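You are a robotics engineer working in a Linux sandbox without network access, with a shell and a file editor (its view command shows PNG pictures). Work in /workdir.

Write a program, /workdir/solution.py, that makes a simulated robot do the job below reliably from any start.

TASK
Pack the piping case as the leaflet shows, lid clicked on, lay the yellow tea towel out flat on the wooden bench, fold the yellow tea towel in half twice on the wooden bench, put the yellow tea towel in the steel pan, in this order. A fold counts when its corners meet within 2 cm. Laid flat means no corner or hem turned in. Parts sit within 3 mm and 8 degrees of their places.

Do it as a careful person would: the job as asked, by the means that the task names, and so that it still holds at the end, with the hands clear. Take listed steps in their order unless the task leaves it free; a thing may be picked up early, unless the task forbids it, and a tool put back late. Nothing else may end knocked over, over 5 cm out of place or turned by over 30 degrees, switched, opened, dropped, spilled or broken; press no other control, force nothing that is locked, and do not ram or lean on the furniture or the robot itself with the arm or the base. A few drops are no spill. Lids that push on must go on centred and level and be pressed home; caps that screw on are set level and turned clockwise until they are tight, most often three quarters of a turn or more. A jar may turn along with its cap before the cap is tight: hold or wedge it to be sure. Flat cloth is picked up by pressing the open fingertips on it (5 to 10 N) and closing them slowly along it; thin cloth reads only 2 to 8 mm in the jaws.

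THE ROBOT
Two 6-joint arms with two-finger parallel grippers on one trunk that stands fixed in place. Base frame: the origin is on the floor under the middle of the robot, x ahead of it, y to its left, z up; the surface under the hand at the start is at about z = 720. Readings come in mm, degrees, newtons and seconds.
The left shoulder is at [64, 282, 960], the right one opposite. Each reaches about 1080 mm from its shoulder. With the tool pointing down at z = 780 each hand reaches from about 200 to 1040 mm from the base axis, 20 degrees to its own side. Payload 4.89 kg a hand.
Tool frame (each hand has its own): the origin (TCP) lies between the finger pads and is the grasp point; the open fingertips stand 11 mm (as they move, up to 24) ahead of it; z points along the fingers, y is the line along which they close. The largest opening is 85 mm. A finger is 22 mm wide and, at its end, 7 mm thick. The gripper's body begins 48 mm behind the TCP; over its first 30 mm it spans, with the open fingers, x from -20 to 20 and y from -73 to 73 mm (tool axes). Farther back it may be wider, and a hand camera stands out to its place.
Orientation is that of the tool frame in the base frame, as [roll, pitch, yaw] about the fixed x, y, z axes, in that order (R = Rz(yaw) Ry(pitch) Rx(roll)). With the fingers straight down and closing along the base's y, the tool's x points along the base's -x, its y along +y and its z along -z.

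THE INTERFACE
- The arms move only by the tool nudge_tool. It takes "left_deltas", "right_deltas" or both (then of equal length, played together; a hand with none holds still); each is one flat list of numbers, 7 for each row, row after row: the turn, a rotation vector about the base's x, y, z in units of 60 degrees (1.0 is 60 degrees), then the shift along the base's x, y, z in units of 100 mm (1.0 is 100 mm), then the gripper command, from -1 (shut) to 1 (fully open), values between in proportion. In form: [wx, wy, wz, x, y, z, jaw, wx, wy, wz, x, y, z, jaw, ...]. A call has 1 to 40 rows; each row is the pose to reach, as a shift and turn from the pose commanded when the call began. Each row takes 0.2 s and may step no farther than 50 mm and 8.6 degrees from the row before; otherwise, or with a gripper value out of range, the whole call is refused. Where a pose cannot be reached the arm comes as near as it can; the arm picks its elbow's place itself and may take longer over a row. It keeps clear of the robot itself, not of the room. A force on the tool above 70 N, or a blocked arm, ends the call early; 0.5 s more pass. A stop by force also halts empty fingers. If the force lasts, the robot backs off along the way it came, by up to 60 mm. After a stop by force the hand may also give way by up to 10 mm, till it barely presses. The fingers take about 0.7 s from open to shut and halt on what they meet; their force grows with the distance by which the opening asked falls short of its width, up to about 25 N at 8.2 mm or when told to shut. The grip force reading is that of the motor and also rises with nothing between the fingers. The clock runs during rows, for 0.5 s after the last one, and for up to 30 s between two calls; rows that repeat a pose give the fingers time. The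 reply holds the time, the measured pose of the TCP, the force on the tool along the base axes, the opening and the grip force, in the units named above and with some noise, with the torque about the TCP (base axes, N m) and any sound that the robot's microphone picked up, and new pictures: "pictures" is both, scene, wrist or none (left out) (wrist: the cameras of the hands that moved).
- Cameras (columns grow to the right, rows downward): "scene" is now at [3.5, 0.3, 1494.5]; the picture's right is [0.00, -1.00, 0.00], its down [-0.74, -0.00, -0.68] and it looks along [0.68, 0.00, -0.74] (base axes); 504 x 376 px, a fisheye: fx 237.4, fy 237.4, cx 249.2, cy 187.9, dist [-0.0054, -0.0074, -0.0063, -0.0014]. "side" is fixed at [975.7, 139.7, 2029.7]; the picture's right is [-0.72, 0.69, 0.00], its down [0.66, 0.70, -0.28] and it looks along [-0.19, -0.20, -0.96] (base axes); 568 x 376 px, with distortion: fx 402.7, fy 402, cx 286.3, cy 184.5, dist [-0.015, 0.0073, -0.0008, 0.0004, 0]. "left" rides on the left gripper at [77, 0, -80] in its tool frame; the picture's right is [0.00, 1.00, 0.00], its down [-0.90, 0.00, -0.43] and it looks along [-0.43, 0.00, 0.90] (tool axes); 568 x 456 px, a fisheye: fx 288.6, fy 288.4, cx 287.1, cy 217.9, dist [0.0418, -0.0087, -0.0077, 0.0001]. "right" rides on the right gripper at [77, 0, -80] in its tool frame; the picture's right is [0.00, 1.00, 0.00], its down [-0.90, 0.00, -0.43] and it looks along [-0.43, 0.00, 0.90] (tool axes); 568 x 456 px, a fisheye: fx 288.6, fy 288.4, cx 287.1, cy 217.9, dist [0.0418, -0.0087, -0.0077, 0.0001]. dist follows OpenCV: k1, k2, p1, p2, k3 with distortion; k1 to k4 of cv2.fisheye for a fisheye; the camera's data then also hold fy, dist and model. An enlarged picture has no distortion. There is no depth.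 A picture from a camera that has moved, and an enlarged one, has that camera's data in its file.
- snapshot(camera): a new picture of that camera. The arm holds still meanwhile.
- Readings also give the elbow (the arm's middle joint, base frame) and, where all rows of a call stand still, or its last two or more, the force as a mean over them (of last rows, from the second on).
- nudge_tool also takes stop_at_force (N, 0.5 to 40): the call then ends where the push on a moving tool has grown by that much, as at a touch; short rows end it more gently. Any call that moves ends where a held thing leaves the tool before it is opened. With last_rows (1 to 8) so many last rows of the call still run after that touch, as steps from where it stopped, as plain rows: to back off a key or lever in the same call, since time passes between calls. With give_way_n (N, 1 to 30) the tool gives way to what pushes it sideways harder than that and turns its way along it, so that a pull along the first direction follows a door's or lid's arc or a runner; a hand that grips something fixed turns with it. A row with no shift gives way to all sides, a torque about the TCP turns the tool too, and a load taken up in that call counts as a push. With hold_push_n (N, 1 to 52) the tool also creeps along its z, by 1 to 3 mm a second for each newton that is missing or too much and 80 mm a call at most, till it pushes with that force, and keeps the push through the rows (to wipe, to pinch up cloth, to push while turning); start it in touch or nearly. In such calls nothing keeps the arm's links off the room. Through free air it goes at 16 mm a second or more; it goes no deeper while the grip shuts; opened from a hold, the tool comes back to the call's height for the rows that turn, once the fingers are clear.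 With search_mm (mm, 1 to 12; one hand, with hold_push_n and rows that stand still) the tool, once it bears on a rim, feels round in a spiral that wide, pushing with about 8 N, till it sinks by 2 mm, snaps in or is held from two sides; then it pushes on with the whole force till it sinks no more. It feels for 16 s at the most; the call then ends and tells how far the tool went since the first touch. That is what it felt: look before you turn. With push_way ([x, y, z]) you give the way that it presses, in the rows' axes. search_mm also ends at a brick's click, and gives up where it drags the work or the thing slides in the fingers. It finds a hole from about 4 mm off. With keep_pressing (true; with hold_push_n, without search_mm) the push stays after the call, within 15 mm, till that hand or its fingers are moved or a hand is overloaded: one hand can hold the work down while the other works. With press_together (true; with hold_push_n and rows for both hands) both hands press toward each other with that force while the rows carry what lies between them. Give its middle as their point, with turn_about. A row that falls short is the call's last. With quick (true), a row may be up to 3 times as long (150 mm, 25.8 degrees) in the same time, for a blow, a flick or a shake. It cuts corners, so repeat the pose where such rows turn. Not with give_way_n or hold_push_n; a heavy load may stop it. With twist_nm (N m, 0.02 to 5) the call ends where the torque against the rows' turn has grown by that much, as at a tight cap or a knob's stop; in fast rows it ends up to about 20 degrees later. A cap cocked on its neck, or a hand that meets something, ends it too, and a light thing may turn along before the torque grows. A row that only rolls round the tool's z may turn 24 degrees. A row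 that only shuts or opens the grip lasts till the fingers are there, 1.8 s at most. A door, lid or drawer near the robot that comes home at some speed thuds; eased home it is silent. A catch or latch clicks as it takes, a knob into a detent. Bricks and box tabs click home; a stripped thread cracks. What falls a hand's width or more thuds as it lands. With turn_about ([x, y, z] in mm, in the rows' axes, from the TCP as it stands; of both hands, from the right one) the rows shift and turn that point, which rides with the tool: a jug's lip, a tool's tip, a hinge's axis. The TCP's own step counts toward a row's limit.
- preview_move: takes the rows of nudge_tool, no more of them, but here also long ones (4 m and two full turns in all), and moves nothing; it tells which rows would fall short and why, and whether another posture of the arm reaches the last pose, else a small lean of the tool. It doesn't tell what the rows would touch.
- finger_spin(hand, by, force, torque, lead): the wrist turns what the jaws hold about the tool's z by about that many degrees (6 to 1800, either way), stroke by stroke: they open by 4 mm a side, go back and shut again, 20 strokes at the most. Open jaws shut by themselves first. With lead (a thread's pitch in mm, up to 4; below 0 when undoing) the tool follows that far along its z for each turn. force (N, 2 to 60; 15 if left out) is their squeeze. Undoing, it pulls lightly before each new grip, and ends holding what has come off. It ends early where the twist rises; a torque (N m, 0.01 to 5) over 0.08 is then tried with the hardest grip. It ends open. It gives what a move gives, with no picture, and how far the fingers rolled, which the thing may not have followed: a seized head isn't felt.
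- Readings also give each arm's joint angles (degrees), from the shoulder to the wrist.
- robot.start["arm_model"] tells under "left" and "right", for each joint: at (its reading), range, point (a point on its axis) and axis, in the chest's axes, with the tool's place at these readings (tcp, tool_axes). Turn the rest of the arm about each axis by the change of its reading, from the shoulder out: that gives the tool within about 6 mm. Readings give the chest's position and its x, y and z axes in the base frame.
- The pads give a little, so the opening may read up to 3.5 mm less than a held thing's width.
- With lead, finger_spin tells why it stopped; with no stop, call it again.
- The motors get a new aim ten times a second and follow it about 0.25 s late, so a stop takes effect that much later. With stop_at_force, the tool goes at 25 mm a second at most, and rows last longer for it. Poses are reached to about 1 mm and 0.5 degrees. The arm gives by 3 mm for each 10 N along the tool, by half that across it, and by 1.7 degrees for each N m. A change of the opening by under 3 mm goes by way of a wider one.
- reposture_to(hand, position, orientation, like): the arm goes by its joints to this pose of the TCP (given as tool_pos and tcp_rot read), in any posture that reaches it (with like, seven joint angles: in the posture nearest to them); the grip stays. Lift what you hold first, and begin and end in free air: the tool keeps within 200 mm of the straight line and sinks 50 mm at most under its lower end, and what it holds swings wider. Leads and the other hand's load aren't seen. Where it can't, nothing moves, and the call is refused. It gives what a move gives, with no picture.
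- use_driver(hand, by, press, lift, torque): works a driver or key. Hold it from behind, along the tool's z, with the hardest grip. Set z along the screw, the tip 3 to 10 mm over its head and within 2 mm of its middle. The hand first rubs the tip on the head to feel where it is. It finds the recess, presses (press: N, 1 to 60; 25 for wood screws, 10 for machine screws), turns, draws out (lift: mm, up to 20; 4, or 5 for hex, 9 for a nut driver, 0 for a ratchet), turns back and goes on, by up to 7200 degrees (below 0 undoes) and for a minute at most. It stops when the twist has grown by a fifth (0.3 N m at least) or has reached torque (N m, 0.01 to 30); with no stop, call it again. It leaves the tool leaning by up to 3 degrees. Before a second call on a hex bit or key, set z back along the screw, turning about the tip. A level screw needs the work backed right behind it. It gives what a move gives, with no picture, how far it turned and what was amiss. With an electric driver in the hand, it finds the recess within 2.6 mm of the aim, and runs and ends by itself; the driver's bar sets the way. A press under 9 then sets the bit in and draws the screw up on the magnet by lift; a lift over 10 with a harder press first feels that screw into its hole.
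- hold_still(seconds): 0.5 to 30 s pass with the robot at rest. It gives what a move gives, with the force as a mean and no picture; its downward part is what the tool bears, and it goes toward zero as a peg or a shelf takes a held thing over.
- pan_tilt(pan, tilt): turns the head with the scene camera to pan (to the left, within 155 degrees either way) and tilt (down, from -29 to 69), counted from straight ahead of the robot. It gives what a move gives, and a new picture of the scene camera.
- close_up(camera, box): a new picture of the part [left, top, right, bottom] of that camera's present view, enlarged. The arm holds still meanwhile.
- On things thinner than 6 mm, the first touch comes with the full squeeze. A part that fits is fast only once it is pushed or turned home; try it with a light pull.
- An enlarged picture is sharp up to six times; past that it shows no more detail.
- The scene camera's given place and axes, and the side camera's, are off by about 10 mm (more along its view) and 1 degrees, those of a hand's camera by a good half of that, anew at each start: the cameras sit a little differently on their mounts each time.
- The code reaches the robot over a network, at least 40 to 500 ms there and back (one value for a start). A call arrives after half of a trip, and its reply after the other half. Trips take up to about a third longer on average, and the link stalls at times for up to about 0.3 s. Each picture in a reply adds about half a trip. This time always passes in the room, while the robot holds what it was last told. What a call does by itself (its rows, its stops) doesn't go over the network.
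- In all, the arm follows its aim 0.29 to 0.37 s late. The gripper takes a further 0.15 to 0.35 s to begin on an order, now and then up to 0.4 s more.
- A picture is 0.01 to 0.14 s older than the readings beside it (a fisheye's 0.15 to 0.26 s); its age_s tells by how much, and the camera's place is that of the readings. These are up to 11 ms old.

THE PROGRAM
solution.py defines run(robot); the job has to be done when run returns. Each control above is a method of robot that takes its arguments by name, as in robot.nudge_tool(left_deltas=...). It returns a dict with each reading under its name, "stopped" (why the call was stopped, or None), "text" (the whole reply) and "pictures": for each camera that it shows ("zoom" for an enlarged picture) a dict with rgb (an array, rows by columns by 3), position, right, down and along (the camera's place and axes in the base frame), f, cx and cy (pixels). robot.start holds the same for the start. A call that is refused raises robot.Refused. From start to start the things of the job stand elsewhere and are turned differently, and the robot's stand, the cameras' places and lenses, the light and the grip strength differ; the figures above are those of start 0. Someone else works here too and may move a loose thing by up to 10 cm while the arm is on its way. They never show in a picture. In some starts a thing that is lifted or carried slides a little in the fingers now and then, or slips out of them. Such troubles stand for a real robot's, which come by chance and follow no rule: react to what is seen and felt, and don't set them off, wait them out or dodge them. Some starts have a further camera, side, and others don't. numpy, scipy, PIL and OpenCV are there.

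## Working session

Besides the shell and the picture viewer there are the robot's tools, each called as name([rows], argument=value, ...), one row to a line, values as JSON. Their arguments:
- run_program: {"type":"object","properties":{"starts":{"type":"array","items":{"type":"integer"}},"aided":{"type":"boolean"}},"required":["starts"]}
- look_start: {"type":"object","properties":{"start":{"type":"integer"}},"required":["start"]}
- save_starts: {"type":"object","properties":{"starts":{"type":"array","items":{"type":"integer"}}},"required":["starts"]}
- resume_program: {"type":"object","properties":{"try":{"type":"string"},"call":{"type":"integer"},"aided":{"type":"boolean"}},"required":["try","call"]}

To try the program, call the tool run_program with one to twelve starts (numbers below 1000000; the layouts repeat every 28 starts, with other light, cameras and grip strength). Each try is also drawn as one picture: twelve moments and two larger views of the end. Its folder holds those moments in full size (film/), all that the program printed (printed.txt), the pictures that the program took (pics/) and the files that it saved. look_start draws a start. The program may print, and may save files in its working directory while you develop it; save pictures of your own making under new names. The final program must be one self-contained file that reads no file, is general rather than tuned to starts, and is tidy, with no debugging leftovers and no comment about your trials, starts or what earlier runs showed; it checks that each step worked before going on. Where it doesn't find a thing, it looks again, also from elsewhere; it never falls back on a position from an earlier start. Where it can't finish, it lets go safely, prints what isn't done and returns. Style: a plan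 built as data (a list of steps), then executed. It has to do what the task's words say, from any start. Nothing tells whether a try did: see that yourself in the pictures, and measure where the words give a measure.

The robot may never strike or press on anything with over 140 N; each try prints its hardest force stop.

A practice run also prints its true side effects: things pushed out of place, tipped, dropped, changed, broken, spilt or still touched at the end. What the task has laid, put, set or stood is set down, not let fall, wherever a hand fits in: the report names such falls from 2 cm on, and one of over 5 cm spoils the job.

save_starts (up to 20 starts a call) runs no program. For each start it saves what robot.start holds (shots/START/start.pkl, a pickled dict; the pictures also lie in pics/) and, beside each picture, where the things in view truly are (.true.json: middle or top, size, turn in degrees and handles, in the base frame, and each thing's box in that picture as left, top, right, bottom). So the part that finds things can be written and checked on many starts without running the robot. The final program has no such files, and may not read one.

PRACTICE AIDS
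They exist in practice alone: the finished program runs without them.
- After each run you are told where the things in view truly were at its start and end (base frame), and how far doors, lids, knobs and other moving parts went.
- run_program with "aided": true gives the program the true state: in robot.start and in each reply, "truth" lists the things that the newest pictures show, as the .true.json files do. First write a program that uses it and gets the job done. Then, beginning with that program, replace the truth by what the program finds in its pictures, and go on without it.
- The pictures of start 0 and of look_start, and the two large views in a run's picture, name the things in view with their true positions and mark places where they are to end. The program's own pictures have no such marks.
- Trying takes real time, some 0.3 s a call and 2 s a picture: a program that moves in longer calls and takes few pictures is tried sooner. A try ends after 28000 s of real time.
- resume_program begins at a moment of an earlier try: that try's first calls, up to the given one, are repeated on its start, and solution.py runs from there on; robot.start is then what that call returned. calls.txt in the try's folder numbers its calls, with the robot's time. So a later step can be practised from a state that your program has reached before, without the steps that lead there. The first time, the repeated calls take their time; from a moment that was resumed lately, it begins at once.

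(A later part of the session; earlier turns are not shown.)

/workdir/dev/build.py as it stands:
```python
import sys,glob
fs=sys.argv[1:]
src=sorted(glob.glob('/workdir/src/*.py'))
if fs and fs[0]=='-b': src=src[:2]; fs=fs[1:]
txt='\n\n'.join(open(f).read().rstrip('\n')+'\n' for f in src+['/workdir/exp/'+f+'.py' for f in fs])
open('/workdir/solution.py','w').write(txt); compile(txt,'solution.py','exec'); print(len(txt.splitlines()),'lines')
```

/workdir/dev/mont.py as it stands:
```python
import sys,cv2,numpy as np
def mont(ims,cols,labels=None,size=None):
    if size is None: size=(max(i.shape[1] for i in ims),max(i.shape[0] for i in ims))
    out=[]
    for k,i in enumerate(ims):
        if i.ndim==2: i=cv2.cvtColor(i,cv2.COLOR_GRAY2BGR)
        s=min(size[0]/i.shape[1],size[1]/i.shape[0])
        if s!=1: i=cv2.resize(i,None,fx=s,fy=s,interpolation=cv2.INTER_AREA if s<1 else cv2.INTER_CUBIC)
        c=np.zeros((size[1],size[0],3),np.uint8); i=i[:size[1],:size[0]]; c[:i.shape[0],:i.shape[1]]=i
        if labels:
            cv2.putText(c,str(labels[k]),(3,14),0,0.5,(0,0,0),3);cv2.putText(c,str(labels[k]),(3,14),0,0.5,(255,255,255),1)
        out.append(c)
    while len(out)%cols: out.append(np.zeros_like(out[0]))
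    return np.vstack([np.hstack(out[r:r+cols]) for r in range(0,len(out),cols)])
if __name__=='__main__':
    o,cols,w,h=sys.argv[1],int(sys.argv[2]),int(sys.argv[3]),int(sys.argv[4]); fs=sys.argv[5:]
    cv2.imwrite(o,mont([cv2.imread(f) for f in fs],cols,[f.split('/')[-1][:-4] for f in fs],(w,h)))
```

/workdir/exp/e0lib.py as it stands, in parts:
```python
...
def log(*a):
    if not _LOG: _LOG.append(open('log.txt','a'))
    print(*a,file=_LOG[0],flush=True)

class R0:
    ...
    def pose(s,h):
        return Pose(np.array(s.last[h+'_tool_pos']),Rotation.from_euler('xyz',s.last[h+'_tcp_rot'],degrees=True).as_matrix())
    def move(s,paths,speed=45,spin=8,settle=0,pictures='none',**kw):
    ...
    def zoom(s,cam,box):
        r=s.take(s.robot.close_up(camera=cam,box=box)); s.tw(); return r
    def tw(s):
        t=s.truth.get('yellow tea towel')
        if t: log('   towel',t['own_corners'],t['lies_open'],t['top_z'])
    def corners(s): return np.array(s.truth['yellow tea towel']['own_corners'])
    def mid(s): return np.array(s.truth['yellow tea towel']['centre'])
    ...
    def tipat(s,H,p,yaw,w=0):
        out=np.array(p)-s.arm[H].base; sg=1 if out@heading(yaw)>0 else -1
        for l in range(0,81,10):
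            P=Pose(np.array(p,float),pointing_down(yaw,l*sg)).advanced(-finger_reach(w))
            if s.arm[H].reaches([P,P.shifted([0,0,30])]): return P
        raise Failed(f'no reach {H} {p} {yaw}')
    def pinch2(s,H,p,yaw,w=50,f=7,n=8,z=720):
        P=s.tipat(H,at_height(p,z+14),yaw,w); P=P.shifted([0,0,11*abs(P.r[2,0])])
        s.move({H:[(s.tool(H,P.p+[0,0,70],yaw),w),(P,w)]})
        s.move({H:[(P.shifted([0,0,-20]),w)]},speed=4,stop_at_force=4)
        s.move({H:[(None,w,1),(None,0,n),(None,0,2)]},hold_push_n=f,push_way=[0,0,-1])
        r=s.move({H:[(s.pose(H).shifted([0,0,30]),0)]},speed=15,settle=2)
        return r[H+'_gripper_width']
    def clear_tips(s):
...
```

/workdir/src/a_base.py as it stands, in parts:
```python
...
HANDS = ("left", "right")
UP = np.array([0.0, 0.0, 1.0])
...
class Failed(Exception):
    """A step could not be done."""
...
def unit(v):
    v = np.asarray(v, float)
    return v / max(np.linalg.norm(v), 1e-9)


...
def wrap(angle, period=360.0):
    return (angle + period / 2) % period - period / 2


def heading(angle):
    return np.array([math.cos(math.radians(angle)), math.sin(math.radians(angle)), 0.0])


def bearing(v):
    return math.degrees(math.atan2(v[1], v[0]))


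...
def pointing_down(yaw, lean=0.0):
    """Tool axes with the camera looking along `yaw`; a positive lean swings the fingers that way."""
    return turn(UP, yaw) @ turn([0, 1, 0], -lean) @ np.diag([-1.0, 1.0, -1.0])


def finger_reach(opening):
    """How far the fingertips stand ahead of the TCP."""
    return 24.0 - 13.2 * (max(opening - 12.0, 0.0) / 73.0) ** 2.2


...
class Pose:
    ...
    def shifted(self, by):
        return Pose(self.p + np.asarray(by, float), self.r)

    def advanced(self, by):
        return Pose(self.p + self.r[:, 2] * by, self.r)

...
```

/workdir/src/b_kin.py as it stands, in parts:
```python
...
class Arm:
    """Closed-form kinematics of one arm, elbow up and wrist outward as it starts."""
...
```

View /workdir/view/a.png

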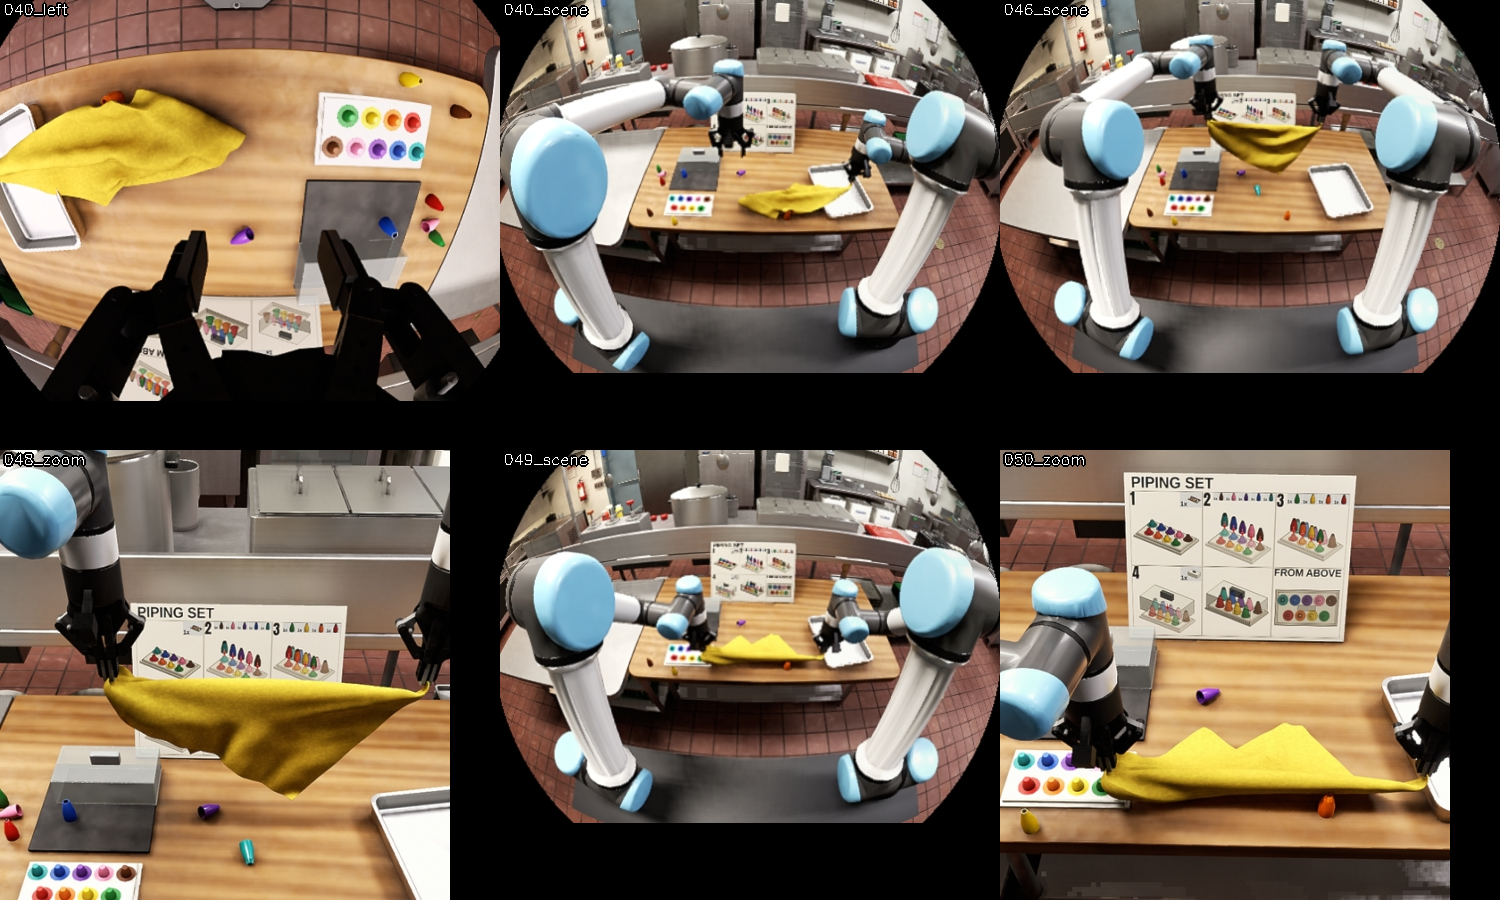

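```bash
cd /workdir; cat > exp/e4.py <<'E'
def run(robot):
    g=R0(robot); D=pointing_down(0)
    g.jaw={'left':0,'right':0}
    T=lambda H,p,yaw=0:(g.tipat(H,p,yaw),0)
    g.move({'left':[T('left',[560,90,790]),(None,50,3),(Pose(np.array([560,100,900.]),D),50)],'right':[T('right',[560,-330,790]),(None,0,3),(None,0)]})
    g.move({'left':[(Pose(np.array([640,-60,1000.]),D),60)]},pictures='wrist'); g.tw()
    for k in range(3):
        w=g.pinch2('left',g.corners()[1]+[-22,0,0],0,w=44)
        if w>1: break
        g.move({'left':[(Pose(np.array([640,-60,1000.]),D),60)]},pictures='wrist'); g.tw()
    g.move({'left':[T('left',[680,-60,850]),T('left',[660,50,1180])],'right':[T('right',[600,-280,850]),T('right',[660,-170,1180])]},speed=40,settle=2,pictures='scene'); g.tw()
    g.move({'left':[(g.pose('left').shifted([0,70,0]),0)],'right':[(g.pose('right').shifted([0,-70,0]),0)]},speed=5,stop_at_force=2.5)
    g.zoom('scene',[170,50,330,210])
    yl,yr=g.pose('left').p[1],g.pose('right').p[1]; h=(yl-yr)/2-3; log('half',h)
    path=[(430,1180),(430,950),(500,830),(700,790),(890,760),(905,728)]
    g.move({'left':[T('left',[x,-60+h,z]) for x,z in path],'right':[T('right',[x,-60-h,z]) for x,z in path]},speed=40,pictures='scene')
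    g.move({H:[(None,40,4),(g.pose(H).shifted([0,0,80]),40)] for H in HANDS},pictures='wrist')
    g.move({'left':[(Pose(np.array([600,300,1000.]),D),60)],'right':[(Pose(np.array([650,-60,1080.]),pointing_down(0,-10)),85)]},pictures='wrist'); g.tw()
E
python3 dev/build.py -b e0lib e4; tail -2 runs/006_start0/calls.txt
```

```text
247 lines
35 102.5 s nudge_tool
36 103.0 s close_up
```

resume_program(try="006_start0", call=36, aided=true)

```text
start 0: the program ran to its end; ended at 141 s after 12 calls; force stops 0; side effects: none; picture: runs/007_start0/film.png
truly, at the start (base frame, mm): piping case middle [588.0, 245.0, 736.0], turned -90.0 degrees; red piping tip middle [707.0, 393.0, 741.0], turned -164.0 degrees; orange piping tip middle [564.0, 24.0, 741.0], turned -38.0 degrees; yellow piping tip middle [498.0, 287.0, 741.0], turned 143.0 degrees; green piping tip middle [792.0, 435.0, 741.0], turned -49.0 degrees; teal piping tip middle [606.0, 85.0, 741.0], turned -19.0 degrees; blue piping tip middle [749.0, 293.0, 749.0], turned 7.0 degrees; purple piping tip middle [741.0, 67.0, 741.0], turned 118.0 degrees; pink piping tip middle [758.0, 413.0, 730.0], turned -162.0 degrees; brown piping tip middle [534.0, 405.0, 741.0], turned 171.0 degrees; case lid middle [848.0, 245.0, 769.0], turned -90.0 degrees; yellow tea towel middle [749.0, -59.0, 742.0], its own corners [[742.0, -10.0, 721.0], [664.0, -95.0, 721.0], [774.0, -170.0, 721.0], [873.0, 30.0, 721.0]], 29% lying open; wooden bench top [821.0, -90.0, 720.0], turned 90.0 degrees; towel pan top [668.0, -402.0, 724.0], turned -80.0 degrees; steel pan middle [668.0, -402.0, 740.0], turned -80.0 degrees; black pastry board middle [788.0, 245.0, 724.0], turned -90.0 degrees
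truly, at the end (base frame, mm): piping case middle [588.0, 245.0, 736.0], turned -90.0 degrees; red piping tip middle [707.0, 393.0, 741.0], turned -164.0 degrees; orange piping tip middle [583.0, -187.0, 730.0], turned 143.0 degrees; yellow piping tip middle [498.0, 287.0, 741.0], turned 143.0 degrees; green piping tip middle [792.0, 435.0, 741.0], turned -49.0 degrees; teal piping tip middle [757.0, -97.0, 731.0], turned -62.0 degrees; blue piping tip middle [749.0, 293.0, 749.0], turned 7.0 degrees; purple piping tip middle [800.0, 24.0, 730.0], turned 11.0 degrees; pink piping tip middle [758.0, 413.0, 730.0], turned -162.0 degrees; brown piping tip middle [534.0, 405.0, 741.0], turned 171.0 degrees; case lid middle [840.0, 231.0, 769.0], turned -90.0 degrees; yellow tea towel middle [725.0, -28.0, 725.0], its own corners [[552.0, 151.0, 731.0], [930.0, 68.0, 723.0], [899.0, -194.0, 741.0], [511.0, -152.0, 731.0]], 90% lying open; wooden bench top [821.0, -90.0, 720.0], turned 90.0 degrees; towel pan top [668.0, -402.0, 724.0], turned -80.0 degrees; black pastry board middle [788.0, 245.0, 724.0], turned -90.0 degrees
```

```bash
cd /workdir; cut -c1-230 runs/007_start0/log.txt; python3 dev/mont.py view/a.png 4 450 400 $(ls runs/007_start0/pics/*.png | tail -n 8)
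```

```text
[106.2 +3.2 real 9.0] l [558.8, 101.8, 899.6] F[-1.0, -0.1, -0.1] w50.5 g0.1 r [559.6, -329.0, 813.0] F[0.7, 0.2, 0.3] w1.5 g22.7  []
[108.1 +1.9 real 6.0] l [640.5, -62.2, 1000.4] F[-0.3, 0.1, -0.1] w60.2 g0.0  []
   towel [[552.0, 144.0, 721.0], [701.0, -143.0, 721.0], [558.0, -329.0, 795.0], [690.0, -3.0, 721.0]] 0.45 798.0
[110.5 +2.4 real 6.1] l [680.1, -143.3, 756.3] F[-0.4, -0.1, 0.4] w44.3 g0.1  []
[112.6 +2.1 real 5.0] l [678.9, -142.5, 743.5] F[-0.3, -0.4, 1.7] w44.3 g0.4 stopped in row 6 (left hand): the force on the tool changed by as much []
[116.1 +3.5 real 11.1] l [679.8, -143.2, 745.7] F[0.11, -0.01, 6.96] w2.4 g25.2  []
[117.8 +1.7 real 6.6] l [678.4, -143.5, 771.1] F[-0.51, -0.3, 0.2] w2.4 g24.8  []
[121.7 +3.9 real 13.5] l [660.2, 51.4, 1203.5] F[-0.51, 0.23, 0.42] w2.4 g24.6 r [659.1, -170.9, 1203.0] F[-0.7, 0.23, 0.59] w1.5 g22.1  []
   towel [[611.0, 119.0, 826.0], [695.0, 50.0, 1179.0], [658.0, -171.0, 1184.0], [631.0, -160.0, 801.0]] 0.15 1193.0
[123.5 +1.8 real 4.3] l [660.4, 62.1, 1204.6] F[0.2, -1.3, -0.3] w2.4 g24.0 r [659.3, -181.9, 1204.2] F[0.6, 0.8, -1.0] w1.5 g22.6 stopped in row 5 (left hand): the force on the tool changed by as much []
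   towel [[668.0, 109.0, 821.0], [694.0, 58.0, 1179.0], [658.0, -182.0, 1185.0], [635.0, -174.0, 833.0]] 0.12 1194.0
half 119.0
[130.6 +7.1 real 18.6] l [901.9, 60.4, 751.1] F[-1.0, 0.4, 0.6] w2.4 g24.9 r [905.5, -178.3, 753.4] F[-0.7, 0.7, 0.3] w1.5 g22.2  []
[138.0 +7.4 real 18.3] l [901.7, 59.6, 830.8] F[-0.6, -0.4, 0.7] w40.5 g0.0 r [905.7, -179.2, 833.0] F[-0.2, 0.0, -1.1] w40.5 g0.0  []
[141.1 +3.1 real 4.0] l [598.9, 298.8, 999.1] F[-0.4, -0.3, -0.2] w60.3 g0.1 r [650.4, -59.5, 1080.5] F[-0.9, -0.5, -0.4] w85.3 g0.1  []
   towel [[552.0, 151.0, 731.0], [930.0, 68.0, 723.0], [899.0, -194.0, 741.0], [511.0, -152.0, 731.0]] 0.9 749.0
```

View /workdir/view/a.png

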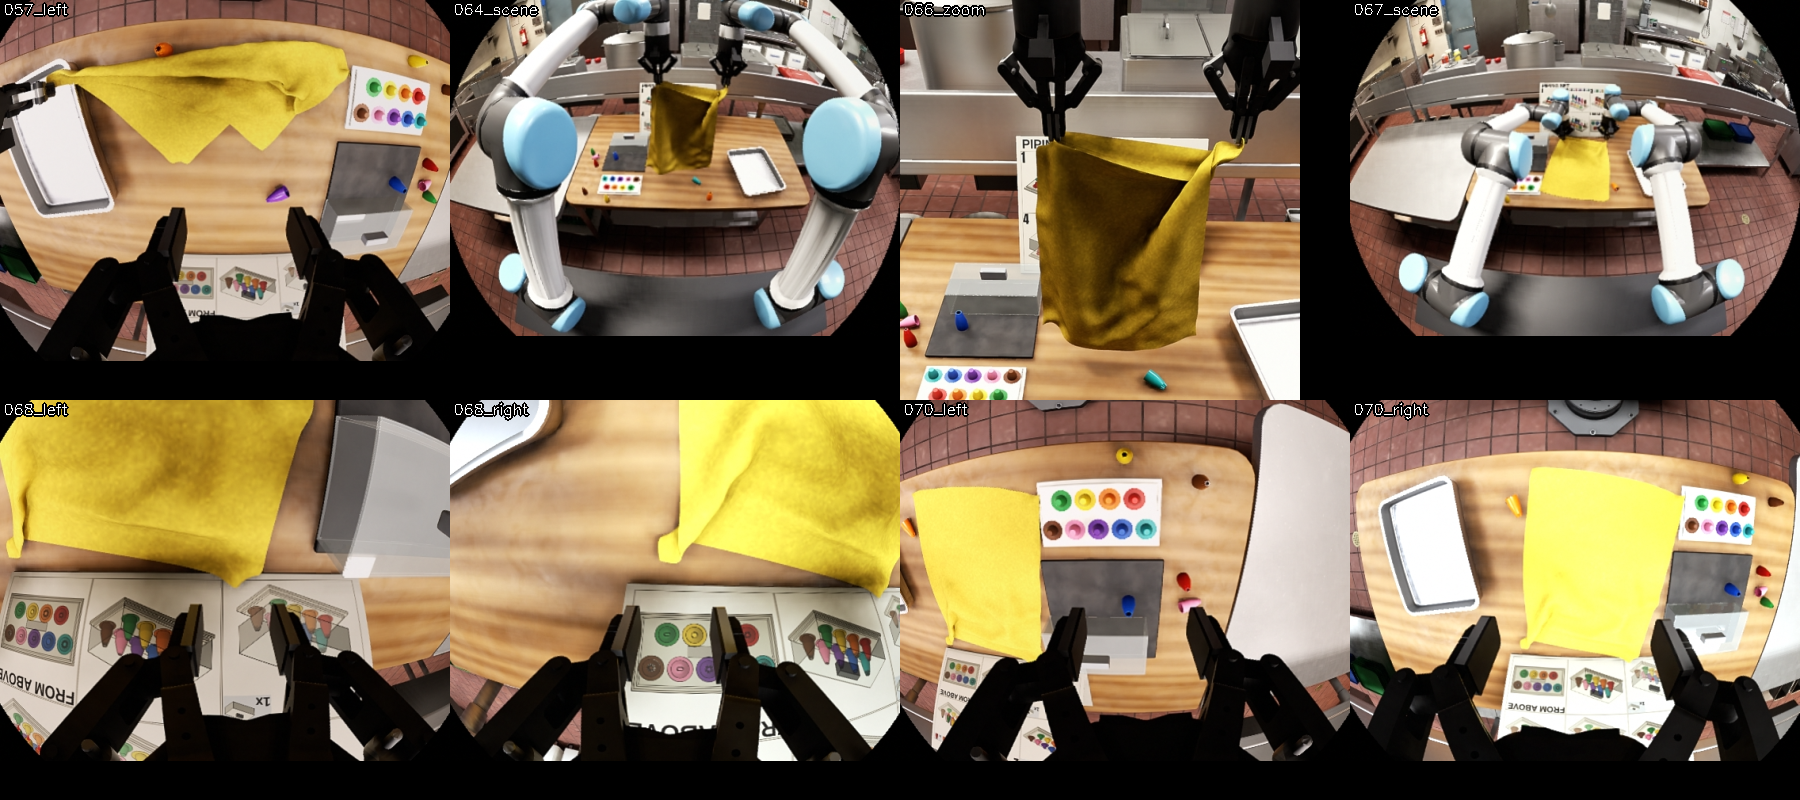

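```bash
cd /workdir
cat > dev/truth.py <<'E'
import json,glob,pickle
def truth(s):
    T={}
    for f in glob.glob(f'/workdir/shots/{s}/pics/*.true.json'):
        for t in json.load(open(f))['things']: T[t['name']]=t
    return T
def start(s): return pickle.load(open(f'/workdir/shots/{s}/start.pkl','rb'))
E
cat > dev/room.py <<'E'
import sys; sys.path.insert(0,'dev')
from truth import *; from mont import *
exec(open('src/a_base.py').read());exec(open('src/b_kin.py').read())
def rect(c,size,yaw):
    a,b=heading(yaw)[:2],heading(yaw+90)[:2]
    return np.array([np.array(c[:2])+a*size[0]/2*i+b*size[1]/2*j for i,j in((1,1),(-1,1),(-1,-1),(1,-1))])
S=4;ims=[]
px=lambda P:np.stack([(1100-np.array(P)[...,1])/S,(1350-np.array(P)[...,0])/S],-1)
for s in range(28):
    T=truth(s); B=T['wooden bench']; yaw=B['yaw']-90; f=heading(yaw); l=heading(yaw+90); c=np.array(B['top'])
    m=np.zeros((340,580),np.uint8); im=np.zeros((340,580,3),np.uint8)
    def poly(P,v,col): cv2.fillPoly(m,[np.int32(px(P)*16)],v,shift=4); cv2.fillPoly(im,[np.int32(px(P)*16)],col,shift=4)
    poly(rect(c,B['size'],B['yaw']),1,(90,150,200))
    t=T.get('black pastry board',{'centre':c-33*f+335*l,'yaw':yaw-90}); poly(rect(t['centre'],[220,240],t['yaw']),0,(50,50,50))
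    t=T['piping case']; poly(rect(t['centre'],t['size'],t['yaw']),0,(255,255,255))
    t=T.get('towel pan')
    if t: poly(rect(t['top'],[275,215],t['yaw']+90),0,(200,200,200))
    poly(rect(c+207*f+70*l,[193,480],yaw),0,(180,220,220))
    d=cv2.distanceTransform(m,cv2.DIST_L2,5)*S
    out=[]
    for name,(a,b) in (('wide',(300,400)),('deep',(400,300))):
        best=None
        for dy in range(-25,26,5):
            k=np.zeros((141,141),np.uint8); P=rect([0,0],[a+16,b+16],yaw+dy); cv2.fillPoly(k,[np.int32((70-P[:,::-1]/S)*16)],1,shift=4)
            ok=cv2.erode(m,k,borderValue=0); ys,xs=np.nonzero(ok)
            if not len(ys): continue
            C=np.stack([1350-ys*S,1100-xs*S],1); Q=rect([0,0],[a-20,b-50],yaw+dy)
            r=np.maximum(np.linalg.norm(C[:,None]+Q[:2]-[60,420],axis=2).max(1),np.linalg.norm(C[:,None]+Q[2:]-[60,-420],axis=2).max(1))
            i=r.argmin()
            if best is None or r[i]<best[0]: best=(int(r[i]),dy,C[i])
        out.append((name,best and best[:2]))
        if best: cv2.polylines(im,[np.int32(px(rect(best[2],[a,b],yaw+best[1])))],True,(0,255,255) if name=='wide' else (0,0,255))
    for y in(420,-420): cv2.circle(im,tuple(np.int32(px([60,y]))),926//S,(0,255,0))
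    print(s,out,'' if t else 'nopan'); ims.append(im)
cv2.imwrite('view/a.png',mont(ims,5,list(range(28)),(380,223)))
E
python3 dev/room.py
```

```text
0 [('wide', (1284, 0)), ('deep', (879, 0))] 
1 [('wide', (864, 0)), ('deep', (966, 0))] 
2 [('wide', None), ('deep', (1044, 5))] 
3 [('wide', (1268, 0)), ('deep', (920, 0))] 
4 [('wide', None), ('deep', (983, 5))] 
5 [('wide', (820, 0)), ('deep', (920, 0))] 
6 [('wide', (699, 0)), ('deep', (787, 0))] 
7 [('wide', None), ('deep', (925, 0))] 
8 [('wide', None), ('deep', (973, 0))] 
9 [('wide', None), ('deep', (783, -5))] 
10 [('wide', None), ('deep', (928, 0))] 
11 [('wide', (770, 5)), ('deep', (858, 0))] 
12 [('wide', None), ('deep', (920, 0))] 
13 [('wide', (812, 0)), ('deep', (900, 0))] 
14 [('wide', None), ('deep', (920, 0))] 
15 [('wide', (762, 0)), ('deep', (871, 0))] 
16 [('wide', (866, 0)), ('deep', (966, 0))] 
17 [('wide', (1183, 0)), ('deep', (787, 0))] 
18 [('wide', None), ('deep', (928, 0))] 
19 [('wide', (790, 0)), ('deep', (879, 0))] 
20 [('wide', None), ('deep', (952, -5))] 
21 [('wide', (1086, 0)), ('deep', (1186, -5))] 
22 [('wide', (972, 0)), ('deep', (1027, 0))] 
23 [('wide', (882, 0)), ('deep', (973, 0))] 
24 [('wide', (820, 0)), ('deep', (920, 0))] 
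25 [('wide', None), ('deep', (813, -5))] 
26 [('wide', (890, 0)), ('deep', (949, 0))] 
27 [('wide', (798, 20)), ('deep', (870, 0))] 
```

View /workdir/view/a.png

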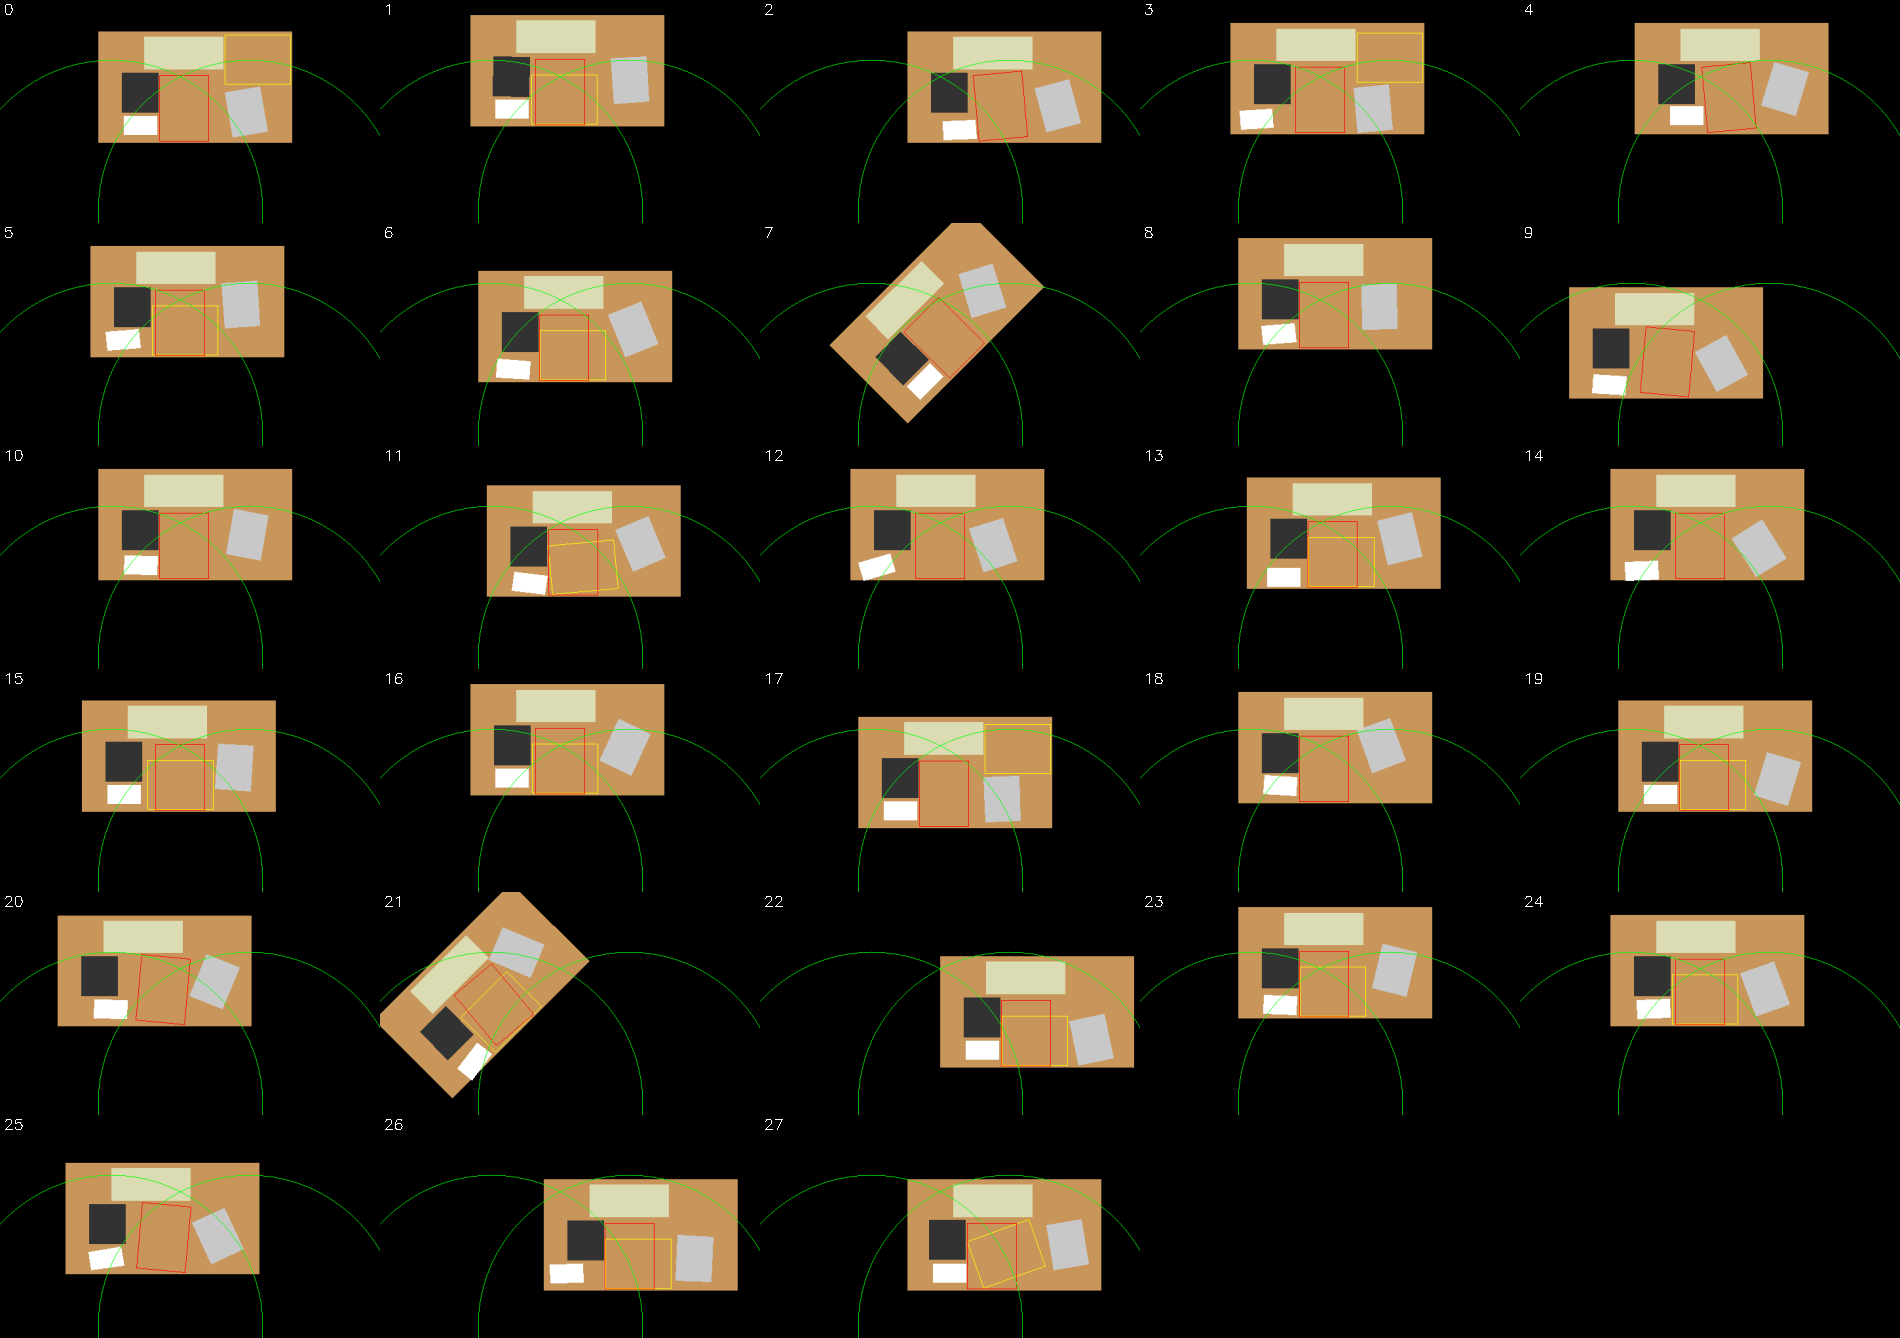

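```bash
cd /workdir
cat > exp/e5.py <<'E'
def run(robot):
    g=R0(robot); D=pointing_down(0)
    B=np.array(g.truth['wooden bench']['top']); x0=B[0]-337; yc=B[1]+35
    var=int(round(robot.start['left_tool_pos'][0]*10))%4; log('VAR',var)
    T=lambda H,p,yaw=0:(g.tipat(H,p,yaw),None)
    def look(H='right',x=170):
        g.move({H:[(Pose(np.array([x0+x,yc,1090.]),pointing_down(0,-10)),85)]},pictures='wrist'); g.tw()
    def park(H): g.move({H:[(Pose(np.array([x0+80,yc+(380 if H=='left' else -380),1000.]),D),None)]})
    def grab(H,k,off,yaw,w=46):
        for t in range(3):
            C=g.corners()
            if g.pinch2(H,C[k]+off(C)*(1+.3*t),yaw,w=w+8*t)>0.8: return
            g.move({H:[(g.pose(H).shifted([0,0,100]),60)]},pictures='wrist'); g.tw()
        raise Failed('pinch')
    def stretch():
        g.move({'left':[(g.pose('left').shifted([0,90,0]),0)],'right':[(g.pose('right').shifted([0,-90,0]),0)]},speed=5,stop_at_force=2.5)
        h=(g.pose('left').p[1]-g.pose('right').p[1])/2-2; log('half',h); return h
    def both(path,h,**kw): g.move({H:[T(H,[x0+x,yc+s*h,z]) for x,z in path] for H,s in(('left',1),('right',-1))},speed=40,**kw)
    def release():
        g.move({H:[(None,36,2),(g.pose(H).shifted([0,0,80]),36)] for H in HANDS})
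    g.move({'left':[(Pose(np.array([x0+200,yc+250,1050.]),D),85)],'right':[(Pose(np.array([x0+80,yc-380,1050.]),D),85)]},pictures='wrist')
    g.clear_tips(); park('left'); look()
    C=g.corners(); m=g.mid(); k=int(np.argmax(np.linalg.norm((C-m)[:,:2],axis=1)-(C[:,2]-720))); n=unit((m-C[k])*[1,1,0])
    grab('right',k,lambda C:n*28,wrap(bearing(n),180))
    g.move({'right':[T('right',[x0+200,yc,1000]),T('right',[x0+170,yc+140,1235]),T('right',[x0+170,yc+120,1200]),T('right',[x0+170,yc-150,950]),T('right',[x0+170,yc-330,870])]},speed=40)
    look('left',130); c=(k+2)%4
    grab('left',c,lambda C:np.array([0,-28,0.]),0)
    both([(200,900),(330,1020)],190); h=stretch()
    both([(350,1000),(330,950),(130,820),(40,810)],h)
    g.move({'left':[T('left',[x0+40,yc+h-100,790]),(None,50,3),(Pose(np.array([x0+40,yc+h-80,900.]),D),50)],'right':[T('right',[x0+40,yc-h-60,810]),(None,0,3),(None,0)]})
    look('left',130); b={0:3,3:0,1:2,2:1}[k]
    grab('left',b,lambda C:np.array([-28,0,0.]),0)
    both([(150,900),(120,1160)],95); h=stretch()
    both([(-50,1160),(-50,950),(20,830),(220,790),(400,770),(420,740)],h); release(); park('left'); look()
    for rep in range(2):
        C=g.corners(); near=sorted(np.argsort(C[:,0])[:2],key=lambda i:-C[i,1]); e=unit((C[near[0]]-C[near[1]])*[1,1,0]); f=np.cross(e,UP); yaw=bearing(f)
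        park('right')
        grab('left',near[0],lambda C:-e*30+f*9,yaw); grab('right',near[1],lambda C:e*30+f*9,yaw)
        if rep==1: break
        both([(150,950),(300,1150)],110); h=stretch()
        both([(440,1150),(430,1115),(300,960),(120,800),(50,760),(30,730)],h); release(); park('left'); look()
    log('FLAT, corners pinched')
    far=sorted(np.argsort(C[:,0])[2:],key=lambda i:-C[i,1])
    S={'left':g.pose('left').advanced(24).p,'right':g.pose('right').advanced(24).p}
    E={'left':C[far[0]]-e*24-f*9,'right':C[far[1]]+e*24-f*9}
    lean=(0,-30,0,-30)[var]; over=(0,0,12,12)[var]
    pth={}
    for H in HANDS:
        pth[H]=[]
        for a in np.linspace(0,1,13)[1:]:
            s=(1-math.cos(a*math.pi))/2
            p=S[H]+(E[H]+f*over-S[H])*s; p[2]=735+140*math.sin(a*math.pi)+15*(1-a)
            pth[H].append((Pose(p,pointing_down(yaw,lean*s)).advanced(-24),None))
    g.move(pth,speed=40,pictures='both'); g.tw(); release(); park('left'); look(x=230)
    log(time.time()-g.t0)
E
python3 dev/build.py -b e0lib e5; python3 - <<'E'
import sys;sys.path.insert(0,'dev')
from truth import *
for s in (6,17,13,15,19,27,25,9,11,0): print(s,int(round(start(s)['left_tool_pos'][0]*10))%4,end='; ')
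E
```

```text
284 lines
6 3; 17 1; 13 2; 15 0; 19 2; 27 0; 25 0; 9 1; 11 3; 0 0; 
```

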